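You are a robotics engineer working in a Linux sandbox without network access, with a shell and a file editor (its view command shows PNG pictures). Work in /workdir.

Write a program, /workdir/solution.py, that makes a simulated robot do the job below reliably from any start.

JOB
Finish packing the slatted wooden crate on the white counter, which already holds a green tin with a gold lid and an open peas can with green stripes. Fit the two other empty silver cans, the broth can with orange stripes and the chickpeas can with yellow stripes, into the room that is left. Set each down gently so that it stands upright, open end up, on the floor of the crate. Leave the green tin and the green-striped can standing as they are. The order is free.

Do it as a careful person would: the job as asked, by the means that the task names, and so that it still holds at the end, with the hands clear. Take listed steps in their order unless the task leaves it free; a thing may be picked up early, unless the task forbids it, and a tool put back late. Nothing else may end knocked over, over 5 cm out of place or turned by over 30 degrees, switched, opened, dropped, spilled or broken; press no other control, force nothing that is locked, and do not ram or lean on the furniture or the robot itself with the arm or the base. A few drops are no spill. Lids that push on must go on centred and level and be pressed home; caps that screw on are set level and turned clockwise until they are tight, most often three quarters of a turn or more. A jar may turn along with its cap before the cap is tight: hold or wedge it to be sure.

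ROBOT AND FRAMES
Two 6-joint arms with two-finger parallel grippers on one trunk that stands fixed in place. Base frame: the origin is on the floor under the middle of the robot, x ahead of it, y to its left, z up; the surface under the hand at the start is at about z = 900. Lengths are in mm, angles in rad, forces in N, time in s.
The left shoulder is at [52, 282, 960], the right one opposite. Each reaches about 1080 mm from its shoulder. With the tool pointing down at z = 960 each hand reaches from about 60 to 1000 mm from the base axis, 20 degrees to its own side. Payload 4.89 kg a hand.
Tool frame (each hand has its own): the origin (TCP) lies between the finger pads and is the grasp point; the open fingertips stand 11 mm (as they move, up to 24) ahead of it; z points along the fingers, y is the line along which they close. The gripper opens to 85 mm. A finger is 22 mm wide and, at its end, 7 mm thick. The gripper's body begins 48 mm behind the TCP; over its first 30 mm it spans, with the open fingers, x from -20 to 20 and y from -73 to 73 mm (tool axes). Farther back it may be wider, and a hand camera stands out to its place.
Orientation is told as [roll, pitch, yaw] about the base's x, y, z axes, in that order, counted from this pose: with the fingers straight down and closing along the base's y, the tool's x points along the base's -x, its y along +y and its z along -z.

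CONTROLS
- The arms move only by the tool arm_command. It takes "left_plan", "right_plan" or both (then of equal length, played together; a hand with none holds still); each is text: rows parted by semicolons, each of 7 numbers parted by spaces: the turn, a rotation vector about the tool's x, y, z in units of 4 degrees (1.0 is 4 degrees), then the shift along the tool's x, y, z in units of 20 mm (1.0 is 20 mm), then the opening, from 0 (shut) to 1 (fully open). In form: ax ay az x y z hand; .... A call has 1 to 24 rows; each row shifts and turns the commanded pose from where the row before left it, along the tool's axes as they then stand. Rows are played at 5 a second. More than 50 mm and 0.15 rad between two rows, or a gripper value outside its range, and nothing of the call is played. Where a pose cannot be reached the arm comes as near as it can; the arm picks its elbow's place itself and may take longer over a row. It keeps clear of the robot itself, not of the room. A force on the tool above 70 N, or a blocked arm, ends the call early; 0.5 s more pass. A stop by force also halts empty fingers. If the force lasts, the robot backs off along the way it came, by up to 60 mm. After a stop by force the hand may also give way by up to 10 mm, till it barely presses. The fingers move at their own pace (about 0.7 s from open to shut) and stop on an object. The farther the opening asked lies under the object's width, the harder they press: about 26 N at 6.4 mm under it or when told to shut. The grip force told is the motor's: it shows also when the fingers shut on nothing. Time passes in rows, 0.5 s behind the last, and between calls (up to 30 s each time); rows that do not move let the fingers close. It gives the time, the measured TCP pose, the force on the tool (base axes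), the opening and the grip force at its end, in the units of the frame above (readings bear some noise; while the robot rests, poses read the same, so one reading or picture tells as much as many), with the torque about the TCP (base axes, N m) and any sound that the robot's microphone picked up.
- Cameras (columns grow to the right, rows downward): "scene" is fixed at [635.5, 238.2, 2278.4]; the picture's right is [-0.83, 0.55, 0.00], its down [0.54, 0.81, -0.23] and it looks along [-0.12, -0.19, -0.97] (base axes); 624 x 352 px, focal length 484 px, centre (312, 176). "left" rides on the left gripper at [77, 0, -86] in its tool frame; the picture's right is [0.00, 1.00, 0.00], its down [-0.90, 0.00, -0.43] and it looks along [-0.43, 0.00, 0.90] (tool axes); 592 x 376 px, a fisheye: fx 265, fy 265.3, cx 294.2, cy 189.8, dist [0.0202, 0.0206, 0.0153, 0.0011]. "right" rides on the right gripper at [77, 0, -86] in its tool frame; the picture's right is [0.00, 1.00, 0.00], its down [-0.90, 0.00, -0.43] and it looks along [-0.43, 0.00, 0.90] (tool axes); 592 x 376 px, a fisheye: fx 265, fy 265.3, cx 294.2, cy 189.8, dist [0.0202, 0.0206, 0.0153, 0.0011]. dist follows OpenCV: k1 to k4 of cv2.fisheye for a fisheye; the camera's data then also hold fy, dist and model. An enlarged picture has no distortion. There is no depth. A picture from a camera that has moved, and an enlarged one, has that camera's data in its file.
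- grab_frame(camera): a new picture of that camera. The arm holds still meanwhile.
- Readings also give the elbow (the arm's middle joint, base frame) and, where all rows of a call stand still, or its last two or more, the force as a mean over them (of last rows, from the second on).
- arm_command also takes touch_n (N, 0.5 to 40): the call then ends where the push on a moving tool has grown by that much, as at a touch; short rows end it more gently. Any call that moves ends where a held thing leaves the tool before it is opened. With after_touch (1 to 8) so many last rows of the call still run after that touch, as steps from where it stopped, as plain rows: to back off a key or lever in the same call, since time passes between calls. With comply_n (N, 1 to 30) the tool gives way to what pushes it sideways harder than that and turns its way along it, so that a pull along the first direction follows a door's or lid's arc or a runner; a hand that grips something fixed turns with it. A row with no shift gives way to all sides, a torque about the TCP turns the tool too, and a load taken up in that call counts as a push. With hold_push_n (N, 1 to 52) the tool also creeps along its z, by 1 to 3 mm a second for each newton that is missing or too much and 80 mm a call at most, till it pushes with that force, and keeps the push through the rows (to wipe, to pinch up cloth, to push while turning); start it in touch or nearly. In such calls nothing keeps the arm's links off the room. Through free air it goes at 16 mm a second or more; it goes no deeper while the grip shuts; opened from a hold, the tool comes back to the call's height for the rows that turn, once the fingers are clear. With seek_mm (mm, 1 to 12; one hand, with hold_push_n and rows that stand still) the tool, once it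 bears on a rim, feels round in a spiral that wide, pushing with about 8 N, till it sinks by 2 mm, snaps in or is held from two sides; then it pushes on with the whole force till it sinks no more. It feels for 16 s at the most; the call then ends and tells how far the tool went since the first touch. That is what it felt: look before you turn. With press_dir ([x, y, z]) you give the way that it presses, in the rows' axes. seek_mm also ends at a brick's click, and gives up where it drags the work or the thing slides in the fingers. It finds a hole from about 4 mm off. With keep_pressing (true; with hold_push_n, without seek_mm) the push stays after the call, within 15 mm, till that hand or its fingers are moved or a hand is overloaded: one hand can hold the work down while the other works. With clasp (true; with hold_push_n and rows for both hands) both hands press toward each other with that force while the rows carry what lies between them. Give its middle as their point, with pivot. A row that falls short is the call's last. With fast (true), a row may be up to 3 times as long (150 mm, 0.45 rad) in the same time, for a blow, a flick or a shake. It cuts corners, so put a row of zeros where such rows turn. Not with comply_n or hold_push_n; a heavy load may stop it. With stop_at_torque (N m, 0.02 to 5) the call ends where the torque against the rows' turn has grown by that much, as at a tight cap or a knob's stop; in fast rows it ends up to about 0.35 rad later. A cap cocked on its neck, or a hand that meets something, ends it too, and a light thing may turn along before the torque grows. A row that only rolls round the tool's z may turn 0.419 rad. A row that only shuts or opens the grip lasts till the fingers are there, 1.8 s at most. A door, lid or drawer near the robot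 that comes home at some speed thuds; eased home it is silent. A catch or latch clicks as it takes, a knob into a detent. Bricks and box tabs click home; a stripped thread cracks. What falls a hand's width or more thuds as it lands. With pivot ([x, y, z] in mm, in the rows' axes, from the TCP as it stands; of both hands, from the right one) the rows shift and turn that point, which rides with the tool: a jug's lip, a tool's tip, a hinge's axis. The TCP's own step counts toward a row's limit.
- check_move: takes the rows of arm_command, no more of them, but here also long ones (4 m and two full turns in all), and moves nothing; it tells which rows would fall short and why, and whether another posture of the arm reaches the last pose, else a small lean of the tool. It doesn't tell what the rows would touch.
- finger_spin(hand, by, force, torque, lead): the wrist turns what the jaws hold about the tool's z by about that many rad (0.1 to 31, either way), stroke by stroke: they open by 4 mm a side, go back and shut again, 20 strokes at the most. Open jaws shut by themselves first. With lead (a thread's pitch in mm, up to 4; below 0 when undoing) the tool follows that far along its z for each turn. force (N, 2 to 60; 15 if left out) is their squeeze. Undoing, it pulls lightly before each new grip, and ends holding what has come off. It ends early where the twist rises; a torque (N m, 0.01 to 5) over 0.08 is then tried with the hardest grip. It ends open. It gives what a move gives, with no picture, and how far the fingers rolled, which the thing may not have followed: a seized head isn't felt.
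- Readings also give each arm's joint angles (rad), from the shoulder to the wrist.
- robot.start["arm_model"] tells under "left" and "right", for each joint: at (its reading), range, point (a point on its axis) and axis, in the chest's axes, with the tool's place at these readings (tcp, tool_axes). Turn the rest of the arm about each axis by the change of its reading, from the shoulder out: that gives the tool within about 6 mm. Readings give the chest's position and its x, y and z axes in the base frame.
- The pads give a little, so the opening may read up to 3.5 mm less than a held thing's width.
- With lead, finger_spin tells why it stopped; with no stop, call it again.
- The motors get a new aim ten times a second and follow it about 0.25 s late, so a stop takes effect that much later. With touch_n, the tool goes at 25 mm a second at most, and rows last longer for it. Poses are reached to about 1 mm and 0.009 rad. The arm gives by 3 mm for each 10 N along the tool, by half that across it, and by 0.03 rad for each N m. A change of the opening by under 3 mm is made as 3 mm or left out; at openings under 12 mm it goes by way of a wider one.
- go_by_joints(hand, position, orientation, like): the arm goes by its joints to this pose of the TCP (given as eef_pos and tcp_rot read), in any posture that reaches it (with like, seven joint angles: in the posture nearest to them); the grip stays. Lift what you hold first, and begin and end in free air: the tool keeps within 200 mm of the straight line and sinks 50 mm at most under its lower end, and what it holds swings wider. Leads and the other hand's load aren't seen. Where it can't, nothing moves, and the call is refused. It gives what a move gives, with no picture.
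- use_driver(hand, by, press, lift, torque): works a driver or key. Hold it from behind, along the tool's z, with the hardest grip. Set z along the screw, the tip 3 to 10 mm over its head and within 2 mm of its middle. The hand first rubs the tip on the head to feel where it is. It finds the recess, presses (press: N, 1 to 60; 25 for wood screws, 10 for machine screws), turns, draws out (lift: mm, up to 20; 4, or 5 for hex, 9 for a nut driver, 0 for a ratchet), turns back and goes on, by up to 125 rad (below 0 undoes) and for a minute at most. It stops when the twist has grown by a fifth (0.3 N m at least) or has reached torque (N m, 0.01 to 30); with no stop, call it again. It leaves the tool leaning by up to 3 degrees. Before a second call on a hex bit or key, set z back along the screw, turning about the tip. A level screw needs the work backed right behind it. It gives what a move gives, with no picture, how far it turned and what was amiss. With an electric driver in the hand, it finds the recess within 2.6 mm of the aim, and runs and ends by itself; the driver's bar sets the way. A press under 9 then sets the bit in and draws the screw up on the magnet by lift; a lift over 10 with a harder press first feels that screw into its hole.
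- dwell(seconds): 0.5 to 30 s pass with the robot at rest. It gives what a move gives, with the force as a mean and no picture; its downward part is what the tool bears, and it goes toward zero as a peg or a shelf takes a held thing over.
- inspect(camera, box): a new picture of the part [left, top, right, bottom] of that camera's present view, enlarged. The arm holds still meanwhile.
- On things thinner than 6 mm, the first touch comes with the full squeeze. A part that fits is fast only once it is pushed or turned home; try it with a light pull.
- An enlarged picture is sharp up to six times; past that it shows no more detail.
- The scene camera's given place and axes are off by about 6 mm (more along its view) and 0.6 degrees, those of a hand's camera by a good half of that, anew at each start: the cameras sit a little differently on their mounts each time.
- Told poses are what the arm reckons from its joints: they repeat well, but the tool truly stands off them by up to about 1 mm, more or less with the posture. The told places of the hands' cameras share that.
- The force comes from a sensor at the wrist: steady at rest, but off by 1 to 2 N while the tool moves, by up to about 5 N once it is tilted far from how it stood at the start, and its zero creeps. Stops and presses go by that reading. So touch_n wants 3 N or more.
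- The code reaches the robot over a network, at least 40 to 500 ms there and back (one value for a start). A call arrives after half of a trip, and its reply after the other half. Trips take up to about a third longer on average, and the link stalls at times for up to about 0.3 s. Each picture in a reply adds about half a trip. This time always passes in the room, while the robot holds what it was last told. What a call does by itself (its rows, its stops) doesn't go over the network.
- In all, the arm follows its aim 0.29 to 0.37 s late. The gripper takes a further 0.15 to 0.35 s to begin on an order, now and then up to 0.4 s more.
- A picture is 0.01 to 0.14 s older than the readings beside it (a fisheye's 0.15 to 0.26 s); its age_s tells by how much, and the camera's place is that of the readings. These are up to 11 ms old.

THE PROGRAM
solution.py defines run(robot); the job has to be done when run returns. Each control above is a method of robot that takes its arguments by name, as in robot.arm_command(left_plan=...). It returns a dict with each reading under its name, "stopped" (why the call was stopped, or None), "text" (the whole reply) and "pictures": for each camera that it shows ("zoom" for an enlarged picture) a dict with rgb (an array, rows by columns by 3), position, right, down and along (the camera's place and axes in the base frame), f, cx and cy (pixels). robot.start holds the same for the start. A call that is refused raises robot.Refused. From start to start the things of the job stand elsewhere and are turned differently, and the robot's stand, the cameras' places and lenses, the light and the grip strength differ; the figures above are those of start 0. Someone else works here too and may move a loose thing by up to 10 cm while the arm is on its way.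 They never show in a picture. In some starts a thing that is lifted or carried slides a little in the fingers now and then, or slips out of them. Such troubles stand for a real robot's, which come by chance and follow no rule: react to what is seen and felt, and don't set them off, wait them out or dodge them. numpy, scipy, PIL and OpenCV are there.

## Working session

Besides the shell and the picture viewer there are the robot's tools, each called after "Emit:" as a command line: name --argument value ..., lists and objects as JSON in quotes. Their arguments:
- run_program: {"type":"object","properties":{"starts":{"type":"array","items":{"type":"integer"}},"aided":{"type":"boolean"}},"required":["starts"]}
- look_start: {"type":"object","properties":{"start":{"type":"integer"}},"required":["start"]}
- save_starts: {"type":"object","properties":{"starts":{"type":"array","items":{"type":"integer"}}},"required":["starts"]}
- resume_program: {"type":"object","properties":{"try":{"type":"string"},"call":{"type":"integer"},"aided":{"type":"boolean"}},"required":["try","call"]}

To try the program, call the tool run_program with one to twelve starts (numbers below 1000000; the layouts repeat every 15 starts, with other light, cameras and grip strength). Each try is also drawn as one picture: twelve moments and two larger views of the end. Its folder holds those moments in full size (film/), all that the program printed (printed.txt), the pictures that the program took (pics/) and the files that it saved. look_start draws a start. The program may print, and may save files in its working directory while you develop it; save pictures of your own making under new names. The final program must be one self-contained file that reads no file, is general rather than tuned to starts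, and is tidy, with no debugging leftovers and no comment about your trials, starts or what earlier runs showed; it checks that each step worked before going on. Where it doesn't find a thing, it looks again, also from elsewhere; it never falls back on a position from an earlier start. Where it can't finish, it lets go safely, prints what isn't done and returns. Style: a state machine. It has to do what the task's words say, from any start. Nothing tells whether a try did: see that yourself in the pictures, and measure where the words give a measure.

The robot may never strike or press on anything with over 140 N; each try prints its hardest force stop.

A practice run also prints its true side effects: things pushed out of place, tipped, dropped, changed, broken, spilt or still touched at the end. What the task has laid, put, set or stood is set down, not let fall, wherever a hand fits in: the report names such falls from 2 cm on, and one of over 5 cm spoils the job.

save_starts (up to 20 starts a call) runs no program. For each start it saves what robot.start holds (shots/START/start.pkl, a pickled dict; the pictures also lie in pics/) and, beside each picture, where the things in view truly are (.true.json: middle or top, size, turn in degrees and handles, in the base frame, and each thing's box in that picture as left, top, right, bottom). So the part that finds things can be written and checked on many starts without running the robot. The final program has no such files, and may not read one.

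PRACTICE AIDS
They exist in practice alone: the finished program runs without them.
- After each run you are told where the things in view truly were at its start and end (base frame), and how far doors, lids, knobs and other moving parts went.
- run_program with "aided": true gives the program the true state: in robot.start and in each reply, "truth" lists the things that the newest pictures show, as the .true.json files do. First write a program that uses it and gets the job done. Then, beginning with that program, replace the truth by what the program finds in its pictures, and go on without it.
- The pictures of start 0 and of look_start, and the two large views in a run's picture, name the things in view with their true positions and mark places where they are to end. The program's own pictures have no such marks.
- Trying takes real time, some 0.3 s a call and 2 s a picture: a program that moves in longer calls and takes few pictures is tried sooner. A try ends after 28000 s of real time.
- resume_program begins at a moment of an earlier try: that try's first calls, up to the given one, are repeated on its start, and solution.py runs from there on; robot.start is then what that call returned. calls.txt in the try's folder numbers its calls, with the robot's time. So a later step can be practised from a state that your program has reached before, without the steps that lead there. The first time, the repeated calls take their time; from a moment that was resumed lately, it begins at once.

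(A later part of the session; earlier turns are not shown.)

```bash
cd /workdir; python3 -c "
import json,pickle
for i in range(15):
    s=pickle.load(open(f'shots/{i}/start.pkl','rb'))
    print(i,s['left_eef_pos'],s['right_eef_pos'],s['chest position'],s['pictures']['scene']['position'],s['pictures']['scene']['f'],s['pictures']['left']['f'])
    seen=set()
    for c in ['scene','left','right']:
      for t in json.load(open(f'shots/{i}/pics/000_{c}.true.json'))['things']:
        k=(t['name'],str(t.get('centre',t.get('top'))))
        if k in seen: continue
        seen.add(k)
        if t['name'] not in('tin lid','crate'): print('    ',t['name'],t.get('centre',t.get('top')),t.get('size'),t.get('yaw')) if 'size' in t else print('   ',t)
"
```

```text
0 [542.2, 256.5, 1188.1] [453.8, -136.9, 1233.0] [-0.0, -0.1, 960.1] [ 635.5  238.2 2278.4] 483.6 265.0
     empty can [668.0, -305.0, 955.0] [74.0, 74.0, 110.0] -47.0
     empty can [546.0, 343.0, 955.0] [74.0, 74.0, 110.0] 47.0
     empty can [610.0, 161.0, 967.0] [74.0, 74.0, 110.0] -90.0
     tea tin [705.0, 156.0, 969.0] [90.0, 90.0, 114.0] -90.0
     slatted crate [660.0, 41.0, 970.0] [360.0, 220.0, 140.0] -90.0
1 [508.3, 236.4, 1226.8] [561.5, -264.7, 1198.0] [0.0, -0.2, 959.9] [ 287.   -46.  1874.5] 483.6 265.0
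     empty can [615.0, -365.0, 955.0] [74.0, 74.0, 110.0] -103.0
     empty can [771.0, 262.0, 955.0] [74.0, 74.0, 110.0] -144.0
     empty can [610.0, 131.0, 967.0] [74.0, 74.0, 110.0] -90.0
     tea tin [705.0, 126.0, 969.0] [90.0, 90.0, 114.0] -90.0
     slatted crate [660.0, 11.0, 970.0] [360.0, 220.0, 140.0] -90.0
2 [527.7, 189.1, 1194.6] [517.3, -215.7, 1152.5] [-0.0, -0.1, 960.1] [ 580.8  -89.2 1912.6] 351.8 265.0
     empty can [634.0, -310.0, 955.0] [74.0, 74.0, 110.0] -40.0
     empty can [638.0, 298.0, 955.0] [74.0, 74.0, 110.0] 105.0
     empty can [546.0, 70.0, 967.0] [74.0, 74.0, 110.0] -90.0
     tea tin [641.0, 65.0, 969.0] [90.0, 90.0, 114.0] -90.0
     slatted crate [596.0, -50.0, 970.0] [360.0, 220.0, 140.0] -90.0
    {'name': 'cutlery top drawer', 'centre': [674.0, -235.0, 754.0], 'handles': [[458.0, -235.0, 774.0]], 'moves': 'slides', 'axis': [-1.0, 0.0, 0.0], 'now': 0.0, 'shut_open': [0.0, 400.0]}
3 [610.7, 376.5, 1158.6] [462.2, -106.6, 1181.3] [0.0, 0.0, 960.1] [ 642.8  234.1 1946.3] 350.1 265.0
     empty can [596.0, -136.0, 955.0] [74.0, 74.0, 110.0] -158.0
     empty can [894.0, 357.0, 955.0] [74.0, 74.0, 110.0] 19.0
     empty can [660.0, 274.0, 967.0] [74.0, 74.0, 110.0] -90.0
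     tea tin [755.0, 269.0, 969.0] [90.0, 90.0, 114.0] -90.0
     slatted crate [710.0, 154.0, 970.0] [360.0, 220.0, 140.0] -90.0
     dosing cup [850.0, 545.0, 939.0] [68.0, 65.0, 58.0] -90.0
     coffee grinder [880.0, 545.0, 988.0] [100.0, 150.0, 175.0] -90.0
    {'name': 'grinder switch', 'centre': [920.0, 484.0, 954.0], 'handles': [[920.0, 479.0, 951.0]], 'moves': 'turns', 'axis': [-1.0, 0.0, 0.0], 'pivot': [920.0, 495.0, 960.0], 'now': -28.0, 'shut_open': [-28.0, 28.0]}
    {'name': 'tea drawer', 'centre': [723.0, 315.0, 754.0], 'handles': [[508.0, 315.0, 774.0]], 'moves': 'slides', 'axis': [-1.0, 0.0, 0.0], 'now': 0.0, 'shut_open': [0.0, 400.0]}
4 [475.9, 295.9, 1228.9] [376.0, -96.2, 1234.9] [-0.0, -0.0, 960.2] [ 414.5 -152.7 1844.7] 338.5 265.0
     empty can [635.0, -170.0, 955.0] [74.0, 74.0, 110.0] -57.0
     empty can [609.0, 289.0, 955.0] [74.0, 74.0, 110.0] 169.0
     empty can [809.0, 170.0, 967.0] [74.0, 74.0, 110.0] -90.0
     tea tin [904.0, 165.0, 969.0] [90.0, 90.0, 114.0] -90.0
5 [539.9, 292.0, 1154.8] [544.4, -134.3, 1151.8] [0.1, -0.1, 960.2] [ 581.6  -34.8 1912.7] 372.2 265.0
     empty can [760.0, -275.0, 955.0] [74.0, 74.0, 110.0] -2.0
     empty can [723.0, 315.0, 955.0] [74.0, 74.0, 110.0] 160.0
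     empty can [610.0, 193.0, 967.0] [74.0, 74.0, 110.0] -90.0
     tea tin [705.0, 188.0, 969.0] [90.0, 90.0, 114.0] -90.0
     slatted crate [660.0, 73.0, 970.0] [360.0, 220.0, 140.0] -90.0
     dosing cup [800.0, 495.0, 939.0] [68.0, 65.0, 58.0] -90.0
    {'name': 'grinder switch', 'centre': [870.0, 434.0, 954.0], 'handles': [[870.0, 429.0, 951.0]], 'moves': 'turns', 'axis': [-1.0, 0.0, 0.0], 'pivot': [870.0, 445.0, 960.0], 'now': -28.0, 'shut_open': [-28.0, 28.0]}
     coffee grinder [830.0, 495.0, 988.0] [100.0, 150.0, 175.0] -90.0
    {'name': 'tea drawer', 'centre': [673.0, 265.0, 754.0], 'handles': [[458.0, 265.0, 774.0]], 'moves': 'slides', 'axis': [-1.0, 0.0, 0.0], 'now': 0.0, 'shut_open': [0.0, 400.0]}
    {'name': 'cutlery top drawer', 'centre': [674.0, -235.0, 754.0], 'handles': [[458.0, -235.0, 774.0]], 'moves': 'slides', 'axis': [-1.0, 0.0, 0.0], 'now': 0.0, 'shut_open': [0.0, 400.0]}
6 [497.5, 259.2, 1200.3] [428.0, -554.2, 1136.5] [-0.1, -0.1, 960.1] [ 687.1  322.7 1972.5] 433.6 265.0
     empty can [812.0, -132.0, 955.0] [74.0, 74.0, 110.0] 118.0
     empty can [620.0, 377.0, 955.0] [74.0, 74.0, 110.0] 46.0
     empty can [660.0, 239.0, 967.0] [74.0, 74.0, 110.0] -90.0
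     tea tin [755.0, 234.0, 969.0] [90.0, 90.0, 114.0] -90.0
     slatted crate [710.0, 119.0, 970.0] [360.0, 220.0, 140.0] -90.0
7 [551.4, 96.8, 1133.6] [472.5, -301.0, 1133.5] [0.0, -0.1, 959.9] [ 684.7   66.4 1870.3] 352.3 265.0
     empty can [631.0, -444.0, 955.0] [74.0, 74.0, 110.0] -46.0
     empty can [697.0, 127.0, 955.0] [74.0, 74.0, 110.0] -10.0
     empty can [660.0, -75.0, 967.0] [74.0, 74.0, 110.0] -90.0
     tea tin [755.0, -80.0, 969.0] [90.0, 90.0, 114.0] -90.0
     slatted crate [710.0, -195.0, 970.0] [360.0, 220.0, 140.0] -90.0
8 [494.6, 263.3, 1233.5] [461.0, -112.0, 1169.8] [0.0, 0.0, 960.0] [ 518.2  -55.  1876.6] 336.4 265.0
     empty can [639.0, -197.0, 955.0] [74.0, 74.0, 110.0] -103.0
     empty can [566.0, 349.0, 955.0] [74.0, 74.0, 110.0] -12.0
     empty can [578.0, 170.0, 967.0] [74.0, 74.0, 110.0] -90.0
     tea tin [673.0, 165.0, 969.0] [90.0, 90.0, 114.0] -90.0
     slatted crate [628.0, 50.0, 970.0] [360.0, 220.0, 140.0] -90.0
9 [527.3, 189.9, 1178.0] [577.9, -260.3, 1172.7] [0.0, -0.0, 960.0] [ 625.2 -165.1 1887.9] 277.9 265.0
     empty can [654.0, -336.0, 955.0] [74.0, 74.0, 110.0] 41.0
     empty can [491.0, 161.0, 955.0] [74.0, 74.0, 110.0] -102.0
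     empty can [610.0, 128.0, 967.0] [74.0, 74.0, 110.0] -90.0
     tea tin [705.0, 123.0, 969.0] [90.0, 90.0, 114.0] -90.0
     slatted crate [660.0, 8.0, 970.0] [360.0, 220.0, 140.0] -90.0
    {'name': 'cutlery top drawer', 'centre': [674.0, -235.0, 754.0], 'handles': [[458.0, -235.0, 774.0]], 'moves': 'slides', 'axis': [-1.0, 0.0, 0.0], 'now': 0.0, 'shut_open': [0.0, 400.0]}
10 [540.3, 149.8, 1156.7] [520.4, -210.2, 1189.5] [-0.0, -0.1, 960.1] [ 678.9 -163.  1881.6] 432.7 265.0
     empty can [706.0, -335.0, 955.0] [74.0, 74.0, 110.0] -106.0
     empty can [731.0, 205.0, 955.0] [74.0, 74.0, 110.0] -53.0
     empty can [769.0, 70.0, 967.0] [74.0, 74.0, 110.0] -90.0
     tea tin [864.0, 65.0, 969.0] [90.0, 90.0, 114.0] -90.0
     slatted crate [819.0, -50.0, 970.0] [360.0, 220.0, 140.0] -90.0
11 [498.8, 256.8, 1130.5] [521.2, -206.4, 1200.6] [0.1, -0.0, 960.1] [ 553.   125.9 1901.4] 343.8 265.0
     empty can [728.0, -221.0, 955.0] [74.0, 74.0, 110.0] -17.0
     empty can [598.0, 315.0, 955.0] [74.0, 74.0, 110.0] -90.0
     empty can [610.0, 167.0, 967.0] [74.0, 74.0, 110.0] -90.0
     tea tin [705.0, 162.0, 969.0] [90.0, 90.0, 114.0] -90.0
     slatted crate [660.0, 47.0, 970.0] [360.0, 220.0, 140.0] -90.0
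    {'name': 'tea drawer', 'centre': [673.0, 315.0, 754.0], 'handles': [[458.0, 315.0, 774.0]], 'moves': 'slides', 'axis': [-1.0, 0.0, 0.0], 'now': 0.0, 'shut_open': [0.0, 400.0]}
12 [519.0, 214.1, 1156.3] [534.9, -164.9, 1146.6] [0.2, -0.0, 960.1] [ 605.6  261.6 1921.6] 350.5 265.0
     empty can [648.0, -286.0, 955.0] [74.0, 74.0, 110.0] 47.0
     empty can [516.0, 372.0, 955.0] [74.0, 74.0, 110.0] -178.0
     empty can [566.0, 170.0, 967.0] [74.0, 74.0, 110.0] -90.0
     tea tin [661.0, 165.0, 969.0] [90.0, 90.0, 114.0] -90.0
     slatted crate [616.0, 50.0, 970.0] [360.0, 220.0, 140.0] -90.0
    {'name': 'cutlery top drawer', 'centre': [674.0, -135.0, 754.0], 'handles': [[458.0, -135.0, 774.0]], 'moves': 'slides', 'axis': [-1.0, 0.0, 0.0], 'now': 0.0, 'shut_open': [0.0, 400.0]}
13 [505.7, 241.7, 1158.2] [454.6, -136.1, 1184.3] [0.1, 0.0, 960.1] [ 576.2  247.5 1926. ] 322.6 265.0
     empty can [504.0, -165.0, 955.0] [74.0, 74.0, 110.0] -168.0
     empty can [722.0, 358.0, 955.0] [74.0, 74.0, 110.0] 126.0
     empty can [560.0, 201.0, 967.0] [74.0, 74.0, 110.0] -90.0
     tea tin [655.0, 196.0, 969.0] [90.0, 90.0, 114.0] -90.0
     slatted crate [610.0, 81.0, 970.0] [360.0, 220.0, 140.0] -90.0
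    {'name': 'tea drawer', 'centre': [623.0, 315.0, 754.0], 'handles': [[408.0, 315.0, 774.0]], 'moves': 'slides', 'axis': [-1.0, 0.0, 0.0], 'now': 0.0, 'shut_open': [0.0, 400.0]}
     dosing cup [750.0, 545.0, 939.0] [68.0, 65.0, 58.0] -90.0
14 [533.2, 172.6, 1146.3] [446.1, -163.4, 1230.4] [0.2, 0.1, 959.8] [ 663.2 -134.1 1899.5] 360.0 265.0
     empty can [698.0, -249.0, 955.0] [74.0, 74.0, 110.0] 145.0
     empty can [757.0, 278.0, 955.0] [74.0, 74.0, 110.0] -103.0
     empty can [826.0, 120.0, 967.0] [74.0, 74.0, 110.0] -90.0
     tea tin [921.0, 115.0, 969.0] [90.0, 90.0, 114.0] -90.0
     slatted crate [876.0, 0.0, 970.0] [360.0, 220.0, 140.0] -90.0
```

Emit:
look_start --start 4

```text
t: 0.0
left_eef_pos: [475.9, 295.9, 1228.9]
left_tcp_rot: [-0.002, 0.0, 0.0]
left_force: [0.0, 0.0, 0.0]
left_wrist_torque: [0.0, 0.0, 0.0]
left_opening: 85.2
left_grasp_force: 0.1
left_joint angles: [-0.024, -0.161, 0.0, 1.496, 1.333, 1.569, -0.024]
left_elbow: [-8.1, 411.2, 1380.0]
right_eef_pos: [376.0, -96.2, 1234.9]
right_tcp_rot: [0.0, 0.002, 0.0]
right_force: [0.0, 0.0, 0.0]
right_wrist_torque: [0.0, 0.0, 0.0]
right_opening: 85.2
right_grasp_force: 0.1
right_joint angles: [0.496, -0.113, 0.0, 1.44, 1.326, 1.569, 0.497]
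right_elbow: [13.9, -437.0, 1382.1]
chest position: [-0.0, -0.0, 960.2]
chest axes: [[1.0, -0.0002, 0.0], [0.0002, 1.0, 0.0], [0.0, 0.0, 1.0]]
pictures: runs/002_start4/pics/000_scene.png, runs/002_start4/pics/000_right.png, runs/002_start4/pics/000_left.png
```

View /workdir/runs/002_start4/pics/000_scene.png

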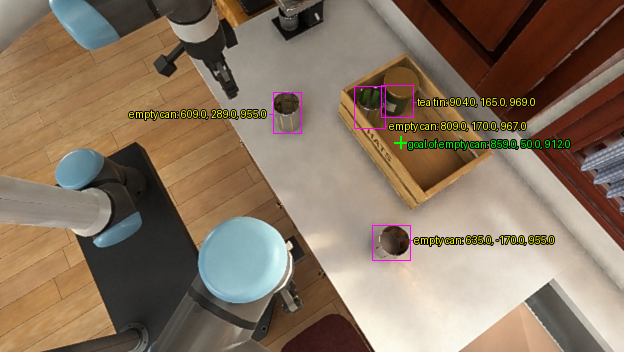

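```bash
cd /workdir; python3 -c "
from PIL import Image
a=Image.open('shots/12/pics/000_left.png').crop((150,60,520,330)).resize((1480,1080),Image.BICUBIC); a.save('t.png')
"; ls runs runs/*
```

```text
runs:
002_start4

runs/002_start4:
pics
```

View /workdir/t.png

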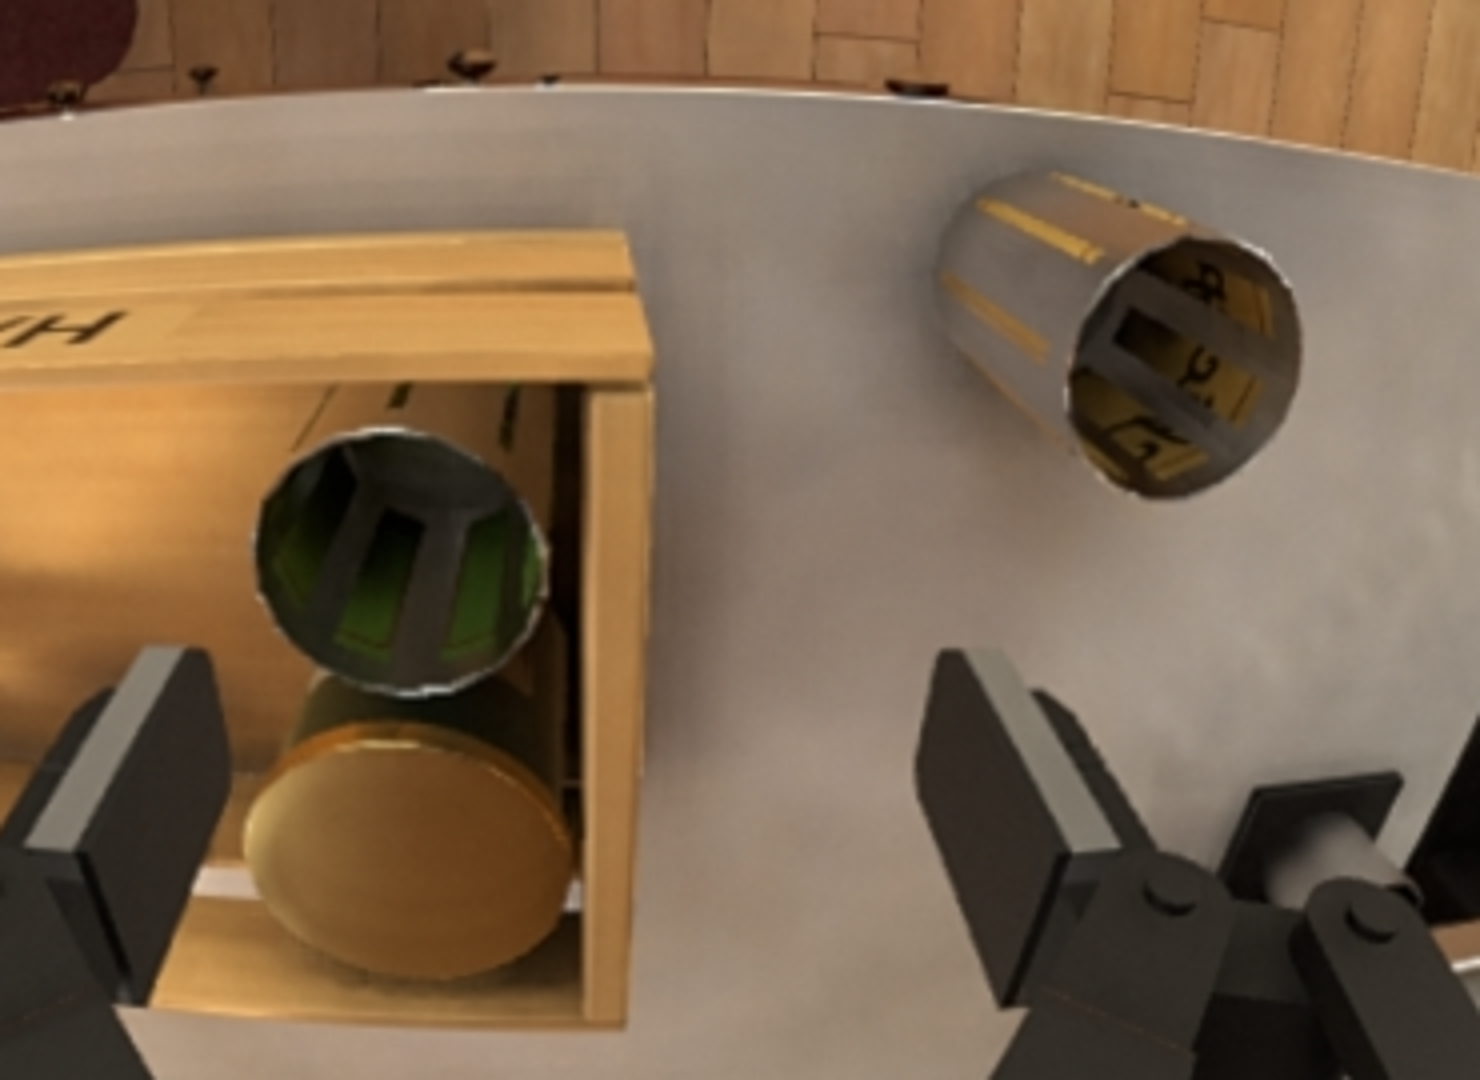

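```bash
mkdir -p /workdir/dev; cd /workdir; cat > dev/base.py <<'EOF'
import numpy as np, cv2, pickle
from scipy.spatial.transform import Rotation as Rot
R0=np.diag([-1.,1,-1])
def ori(roll=0,pitch=0,yaw=0): return Rot.from_euler('xyz',[roll,pitch,yaw]).as_matrix()@R0
class Arm:
    def __init__(s,robot,side):
        s.r=robot; s.side=side; s.read(robot.start); s.grip=1.0
    def read(s,d):
        s.d=d; s.p=np.array(d[s.side+'_eef_pos']); s.R=ori(*d[s.side+'_tcp_rot']); s.op=d[s.side+'_opening']; s.f=np.array(d[s.side+'_force'])
    def rows(s,p,R,step=40,turn=.12):
        rv=Rot.from_matrix(s.R.T@R).as_rotvec(); d=np.array(p,float)-s.p
        n=max(1,int(np.ceil(max(np.linalg.norm(d)/step,np.linalg.norm(rv)/turn))))
        out=[]
        for i in range(n):
            Ri=s.R@Rot.from_rotvec(rv*i/n).as_matrix()
            out.append(list(rv/n/np.radians(4))+list(Ri.T@d/n/20)+[s.grip])
        return out
    def play(s,rows,**k):
        for i in range(0,len(rows),24):
            d=s.r.arm_command(**{s.side+'_plan':';'.join(' '.join('%.4f'%v for v in r) for r in rows[i:i+24])},**k)
            s.read(d)
            if d['stopped']: break
        return d
    def go(s,p,R=None,step=40,**k):
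        R=s.R if R is None else R
        d=s.play(s.rows(p,R,step),**k)
        print(s.side,'go',np.round(p,1),'->',s.p,d[s.side+'_tcp_rot'],'f',s.f,'op',s.op,'stop',d['stopped'],'t',d['t'],list(d.get('pictures',{})))
        return d
    def hand(s,g):
        s.grip=g; d=s.play([[0,0,0,0,0,0,g]]); print(s.side,'hand',g,s.op,d[s.side+'_grasp_force'],s.f); return d
EOF
cat dev/base.py > solution.py; cat >> solution.py <<'EOF'
def run(robot):
    L=Arm(robot,'left'); Rr=Arm(robot,'right')
    d=L.go([520,300,1250],ori(0,-1.1,0)); print(d['text'])
    d=robot.grab_frame(camera='left'); print(d['text'], d.keys())
    L.go([520,300,1450],ori(0,-1.1,0)); robot.grab_frame(camera='left')
    L.go([520,100,1250],ori(0,-1.3,0)); robot.grab_frame(camera='left')
    L.go([520,400,1250],ori(0,-1.3,0)); robot.grab_frame(camera='left')
    Rr.go([520,-200,1250],ori(0,-1.3,0)); robot.grab_frame(camera='right')
    Rr.go([520,-200,1450],ori(0,-1.3,0)); robot.grab_frame(camera='right')
    d=robot.grab_frame(camera='scene')
    d=robot.inspect(camera='scene',box=[300,100,500,250]); print(d['text']); print({k:(v if k!='rgb' else v.shape) for k,v in d['pictures']['zoom'].items()})
    d=robot.inspect(camera='right',box=[200,100,400,250]); print(d['text']); print({k:(v if k!='rgb' else v.shape) for k,v in d['pictures']['zoom'].items()})
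    d=robot.check_move(left_plan='0 0 0 0 0 40 1'); print(d)
EOF
```

```text
(no output)
```

Emit:
run_program --starts '[14]'

```text
start 14: the program ran to its end; ended at 14 s after 16 calls; force stops 0; side effects: none; picture: runs/003_start14/film.png
truly, at the start (base frame, mm): empty can middle [698.0, -249.0, 955.0], turned 145.0 degrees; crate top [876.0, 0.0, 912.0], turned -90.0 degrees; empty can middle [757.0, 278.0, 955.0], turned -103.0 degrees; empty can middle [826.0, 120.0, 967.0], turned -90.0 degrees; tea tin middle [921.0, 115.0, 969.0], turned -90.0 degrees; tin lid middle [921.0, 115.0, 1024.0], turned -90.0 degrees; slatted crate middle [876.0, 0.0, 970.0], turned -90.0 degrees
truly, at the end (base frame, mm): empty can middle [698.0, -249.0, 955.0], turned 145.0 degrees; crate top [876.0, 0.0, 912.0], turned -90.0 degrees; empty can middle [757.0, 278.0, 955.0], turned -103.0 degrees; empty can middle [826.0, 120.0, 967.0], turned -90.0 degrees; tea tin middle [921.0, 115.0, 969.0], turned -90.0 degrees
truly, parts that move: mug cupboard left door turns from 0 (shut) to 95 (open) degrees: 0 at the start, 0 to 0 on the way, 0 at the end
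] -> [ 519.3  299.7 1250.9] [0.005, -1.101, -0.009] f [0.8 1.3 0.3] op 85.1 stop None t 2.8 []
t: 2.8
left_eef_pos: [519.3, 299.7, 1250.9]
left_tcp_rot: [0.005, -1.101, -0.009]
left_force: [0.8, 1.3, 0.3]
left_wrist_torque: [-0.08, 0.01, -0.19]
left_opening: 85.1
left_grasp_force: 0.0
left_joint angles: [-0.059, -0.478, 0.0, 2.218, 2.841, 1.515, -0.031]
left_elbow: [-134.9, 400.9, 1336.7]
right_eef_pos: [446.0, -163.4, 1230.4]
right_tcp_rot: [0.002, -0.002, 0.0]
right_force: [-0.4, 0.0, -0.2]
right_wrist_torque: [0.0, -0.05, 0.0]
right_opening: 85.1
right_grasp_force: 0.0
right_joint angles: [0.293, -0.091, 0.0, 1.433, 1.344, 1.571, 0.293]
right_elbow: [21.0, -424.8, 1382.8]
left joints allow a turn about the tool's z of: [2.967, -2.967]
chest position: [0.1, 0.1, 959.8]
chest axes: [[1.0, 0.0, 0.0001], [0.0, 1.0, 0.0], [-0.0001, 0.0, 1.0]]
taken dict_keys(['stopped', 'text', 'taken', 'pictures'])
left go [ 520  300 1450] -> [ 520.9  299.9 1449.8] [0.004, -1.094, 0.002] f [1.1 1.3 0.5] op 85.1 stop None t 4.5 []
left go [ 520  100 1250] -> [ 520.2   99.2 1250.4] [-0.014, -1.302, 0.016] f [0.6 1.7 0.5] op 85.1 stop None t 6.9 []
left go [ 520  400 1250] -> [ 522.   400.6 1250.1] [-0.014, -1.304, 0.01] f [1.2 1.7 0.3] op 85.1 stop None t 9.3 []
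right go [ 520 -200 1250] -> [ 520.2 -200.  1250.1] [0.012, -1.299, -0.011] f [ 1.2  1.1 -3.1] op 85.1 stop None t 12.2 []
right go [ 520 -200 1450] -> [ 519.4 -198.8 1450.2] [-0.024, -1.297, 0.023] f [ 1.5  0.4 -3.7] op 85.1 stop None t 14.0 []
2.35 times; it has an f, cx and cy of its own
{'position': array([ 663.2, -134.1, 1899.5]), 'right': array([0.9946, 0.1038, 0.    ]), 'down': array([ 0.1021, -0.9783, -0.1804]), 'along': array([-0.0187,  0.1795, -0.9836]), 'f': 844.9, 'cx': 105.5, 'cy': 178.3, 'age_s': 0.109, 'rgb': (352, 624, 3)}
2.72 times; it has an f, cx and cy of its own
{'position': array([ 416.1, -199.3, 1398.7]), 'right': array([ 0.0016,  1.    , -0.0046]), 'down': array([-0.1744,  0.0049,  0.9846]), 'along': array([ 9.847e-01, -8.000e-04,  1.744e-01]), 'f': 721.7, 'cx': 277.0, 'cy': 341.6, 'age_s': 0.17, 'rgb': (592, 592, 3)}
{'stopped': None, 'text': 'left hand would fall short: row 1 (row 1: joint 3 at its end (1 is at the shoulder); short by 157.0 mm and 0.0 rad; no clear posture reaches the last pose from here)', 'left hand would fall short': 'row 1 (row 1: joint 3 at its end (1 is at the shoulder); short by 157.0 mm and 0.0 rad; no clear posture reaches the last pose from here)', 'pictures': {}}
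```

```bash
cd /workdir; ls runs/003_start14 runs/003_start14/pics; cat runs/003_start14/calls.txt | cut -c1-150; python3 -c "
from PIL import Image
import glob
fs=sorted(glob.glob('runs/003_start14/pics/*.png'))
fs=[f for f in fs if '000_' not in f][:7]
print(fs)
m=Image.new('RGB',(624*3,376*3))
for i,f in enumerate(fs): m.paste(Image.open(f),((i%3)*624,(i//3)*376))
m.save('t.png')
"
```

```text
runs/003_start14:
calls.txt
film
film.png
pics
printed.txt
solution.py

runs/003_start14/pics:
000_left.json
000_left.png
000_right.json
000_right.png
000_scene.json
000_scene.png
002_left.json
002_left.png
004_left.json
004_left.png
007_left.json
007_left.png
009_left.json
009_left.png
012_right.json
012_right.png
014_right.json
014_right.png
015_scene.json
015_scene.png
016_zoom.json
016_zoom.png
017_zoom.json
017_zoom.png
1 2.8 s arm_command
2 2.9 s grab_frame
3 4.5 s arm_command
4 4.6 s grab_frame
5 6.9 s arm_command
6 7.0 s grab_frame
7 9.3 s arm_command
8 9.3 s grab_frame
9 12.2 s arm_command
10 12.3 s grab_frame
11 14.0 s arm_command
12 14.0 s grab_frame
13 14.1 s grab_frame
14 14.2 s inspect
15 14.3 s inspect
16 14.4 s check_move
['runs/003_start14/pics/002_left.png', 'runs/003_start14/pics/004_left.png', 'runs/003_start14/pics/007_left.png', 'runs/003_start14/pics/009_left.png', 'runs/003_start14/pics/012_right.png', 'runs/003_start14/pics/014_right.png', 'runs/003_start14/pics/015_scene.png']
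```

View /workdir/t.png

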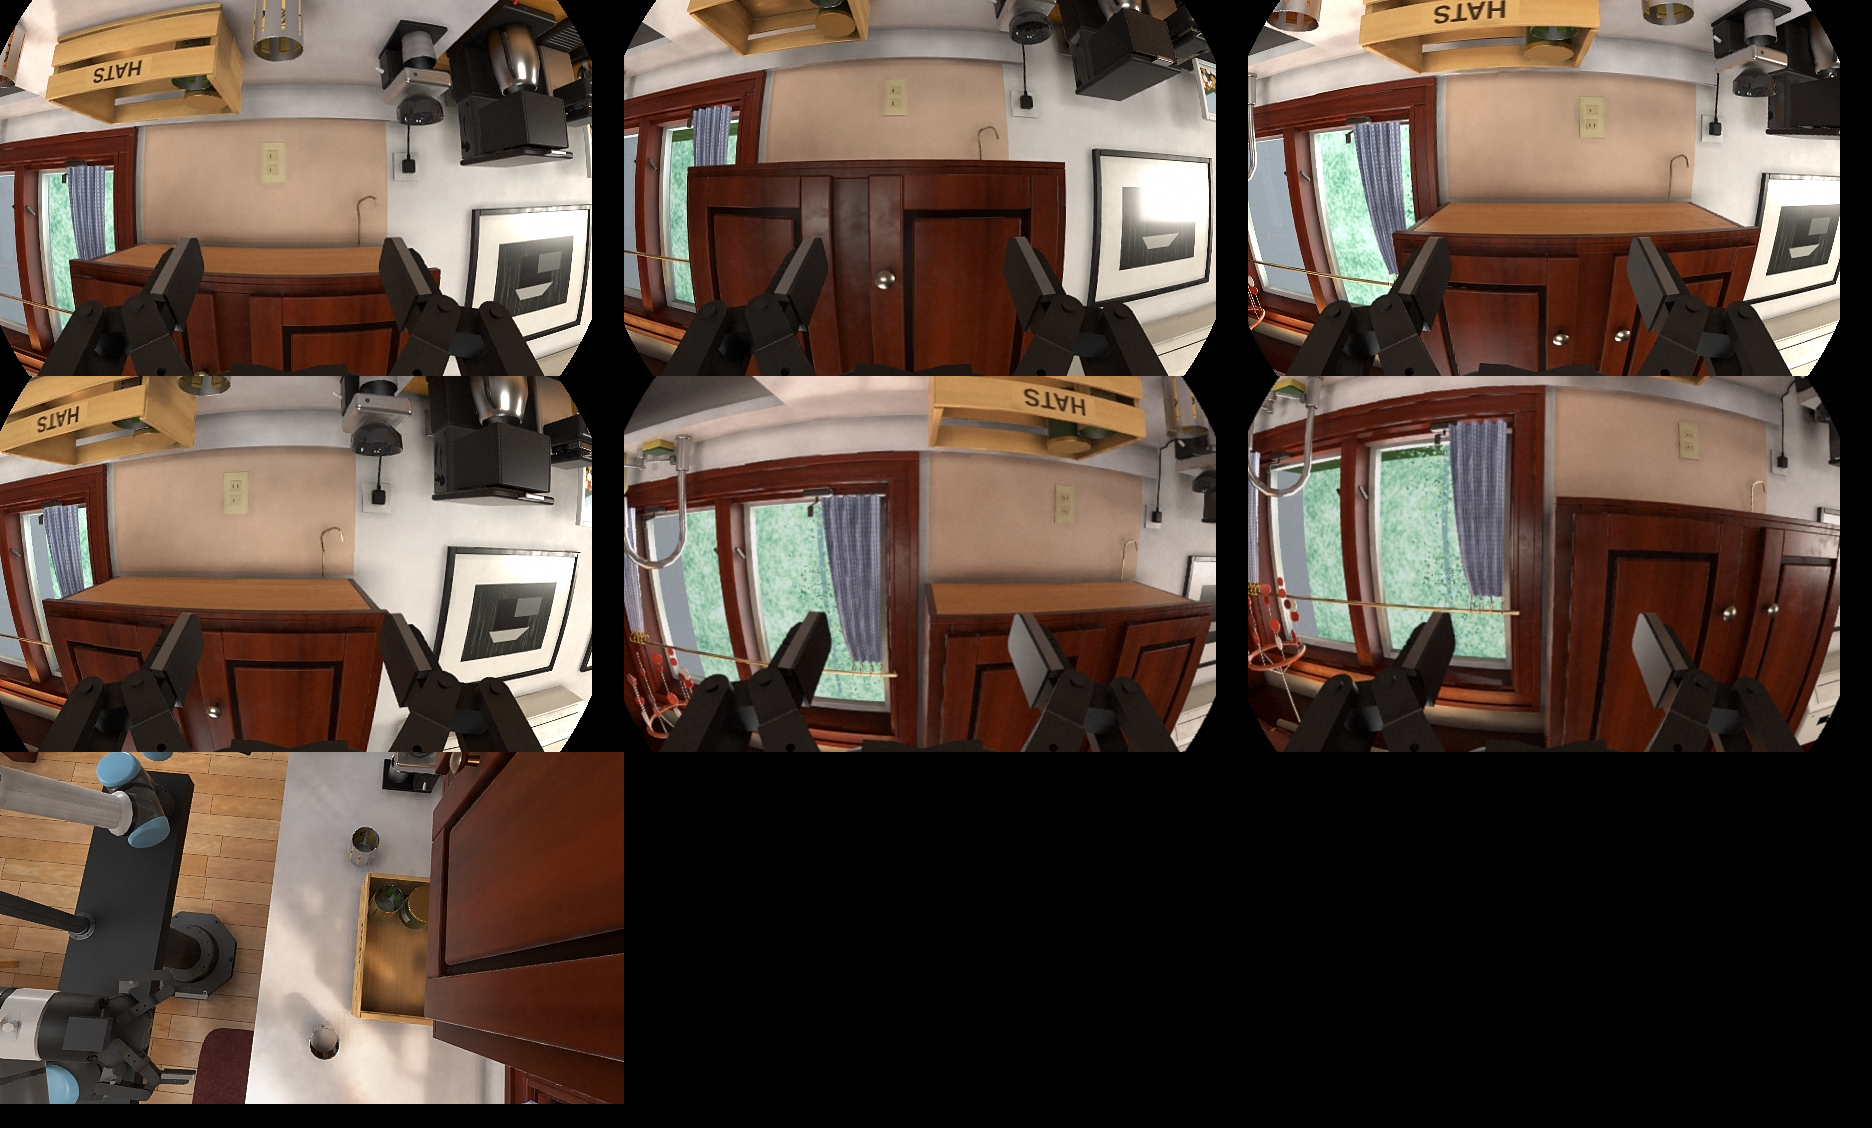

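View /workdir/runs/003_start14/film.png

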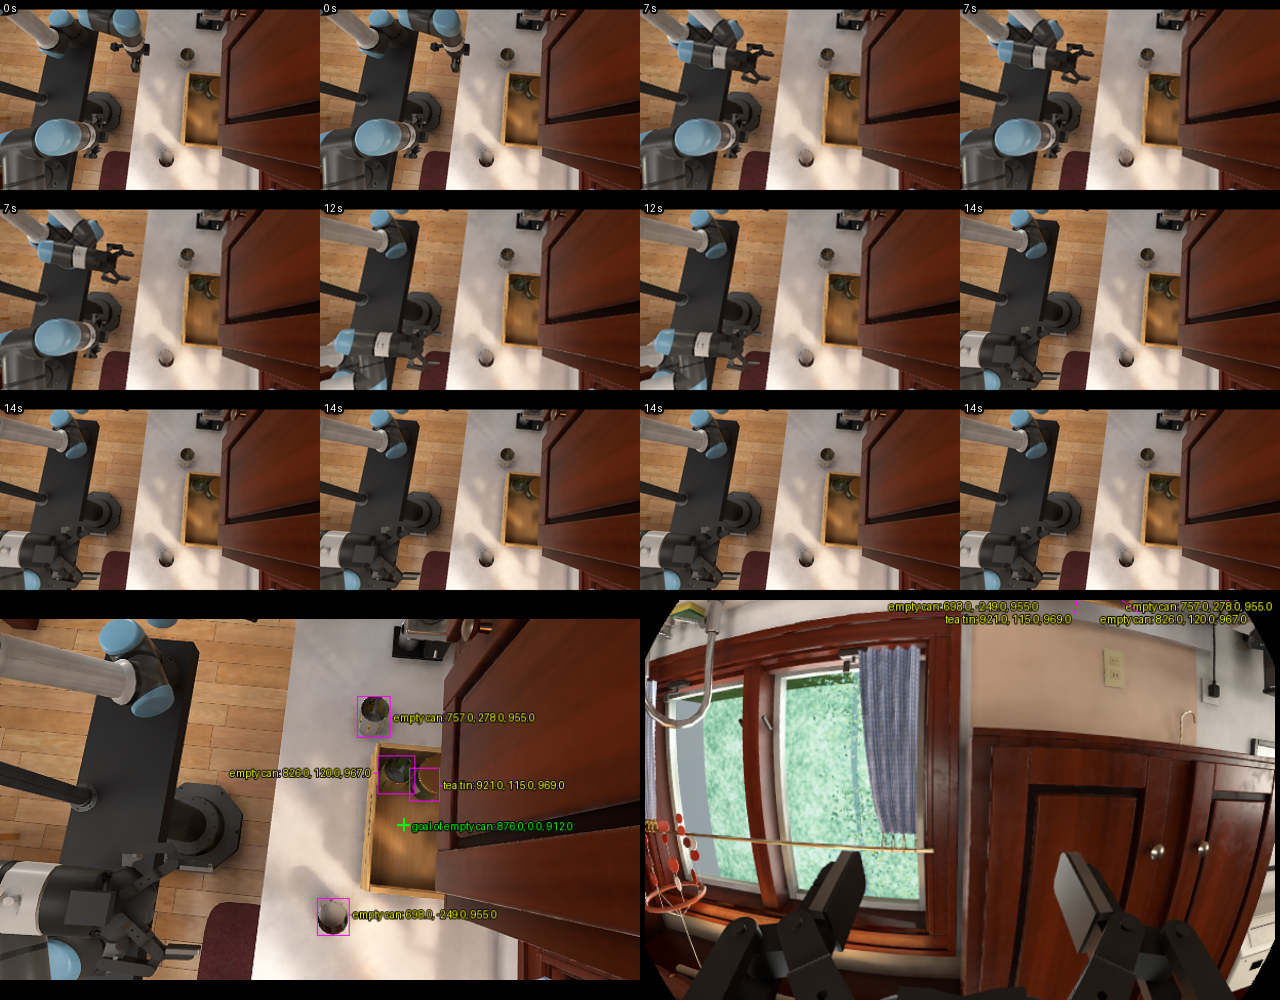

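```bash
cd /workdir; cat > dev/cam.py <<'EOF'
import numpy as np, json, cv2
from PIL import Image
def load(path):
    p=json.load(open(path+'.json')); p['rgb']=np.array(Image.open(path+'.png').convert('RGB')); return p
def ray(p,u,v):
    a=(u-p['cx'])/p['f']; b=(v-p['cy'])/p.get('fy',p['f'])
    if p.get('model')=='fisheye':
        a,b=cv2.fisheye.undistortPoints(np.array([[[a,b]]]),np.eye(3),np.array(p['dist']))[0,0]
    d=a*np.array(p['right'])+b*np.array(p['down'])+np.array(p['along']); return np.array(p['position']),d/np.linalg.norm(d)
def tri(rs):
    A=np.zeros((3,3));b=np.zeros(3)
    for o,d in rs:
        M=np.eye(3)-np.outer(d,d);A+=M;b+=M@o
    x=np.linalg.solve(A,b); return x.round(),[round(float(np.linalg.norm(np.cross(x-o,d))),1) for o,d in rs]
def onz(p,u,v,z):
    o,d=ray(p,u,v); return (o+d*(z-o[2])/d[2]).round()
EOF
python3 -c "
import sys; sys.path.insert(0,'dev')
from cam import *
P={k:load('runs/003_start14/pics/'+k) for k in ['002_left','004_left','007_left','009_left','012_right','014_right','015_scene']}
def T(**k): return tri([ray(P[a[1:]],*b) for a,b in k.items()])
print(T(_002_left=(70,260),_004_left=(64,168),_007_left=(146,233),_009_left=(45,225),_012_right=(306,239),_014_right=(308,121)))
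print(T(_004_left=(440,163),_007_left=(511,228)))
print('knob',T(_004_left=(260,280),_009_left=(214,336),_007_left=(374,336),_014_right=(525,233)))
print('hook',T(_002_left=(370,198),_004_left=(367,127),_009_left=(335,152),_007_left=(433,156)))
print('back',T(_002_left=(138,243),_007_left=(196,202),_009_left=(108,201)))
print('edge',onz(P['015_scene'],287,5,900),onz(P['015_scene'],246,345,900))
print('faucet',T(_012_right=(40,190),_014_right=(45,118)))
"
```

```text
(array([ 843., -180., 1359.]), [1.9, 3.9, 1.8, 3.5, 0.5, 3.5])
(array([ 851.,  571., 1358.]), [1.1, 1.1])
knob (array([ 796.,  250., 1544.]), [1.3, 2.0, 2.6, 5.2])
hook (array([1127.,  507., 1223.]), [2.9, 3.8, 1.2, 3.1])
back (array([1086., -164., 1354.]), [6.8, 3.3, 4.5])
edge [512. 575. 900.] [ 520. -414.  900.]
faucet (array([ 969., -915., 1293.]), [14.7, 14.7])
```

```bash
cd /workdir
cat dev/base.py > solution.py; cat >> solution.py <<'EOF'
def cans(d):
    return [t for t in d['truth'] if t['name']=='empty can']
def run(robot):
    T=robot.start['truth']
    if isinstance(T,dict): T=T['things']
    crate=[t for t in T if t['name'] in('crate',)][0]['top']
    cs=sorted([t['centre'] for t in T if t['name']=='empty can' and t['centre'][2]<960],key=lambda c:c[1])
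    cs=[cs[0],cs[-1]]
    for side,c,dy in(('left',cs[1],8),('right',cs[0],-105)):
        A=Arm(robot,side); home=A.p.copy()
        yaw=(-1.57 if side=='left' else 1.57)
        if c[0]<crate[0]-140: yaw=0
        R=ori(0,0,yaw)
        for k in range(3):
            A.go([c[0],c[1],1100],R)
            d=robot.grab_frame(camera=side)
            t=min(cans(d),key=lambda t:np.hypot(t['centre'][0]-c[0],t['centre'][1]-c[1]))['centre']
            moved=np.hypot(t[0]-c[0],t[1]-c[1])>2; c=t
            if not moved: break
            print('MOVED',t)
        A.go([c[0],c[1],1040],R); robot.grab_frame(camera=side)
        A.go([c[0],c[1],982],R,step=10,touch_n=5)
        A.hand(0.0); d=robot.grab_frame(camera=side)
        d=A.go([c[0],c[1],1145],R,step=20); 
        if d['stopped']: print(d['text'])
        d=robot.grab_frame(camera=side); print(cans(d))
        R=ori(0,0,-1.57 if side=='left' else 1.57)
        if A.op>60:
            d=A.go([crate[0],crate[1]+dy,1145],R,step=20)
            if d['stopped']: print(d['text'])
            d=robot.grab_frame(camera=side); print(cans(d))
        if A.op>60:
            d=A.go([crate[0],crate[1]+dy,1030],R,step=20)
            d=A.go([crate[0],crate[1]+dy,985],R,step=5,touch_n=4); print(d['text'][:200])
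            A.hand(1.0)
        else:
            print('LOST'); robot.dwell(seconds=2); robot.grab_frame(camera='scene'); A.hand(1.0)
        A.go([A.p[0],A.p[1],1150],R); robot.grab_frame(camera=side)
        A.go([450,330 if side=='left' else -330,1200],ori())
EOF
```

```text
(no output)
```

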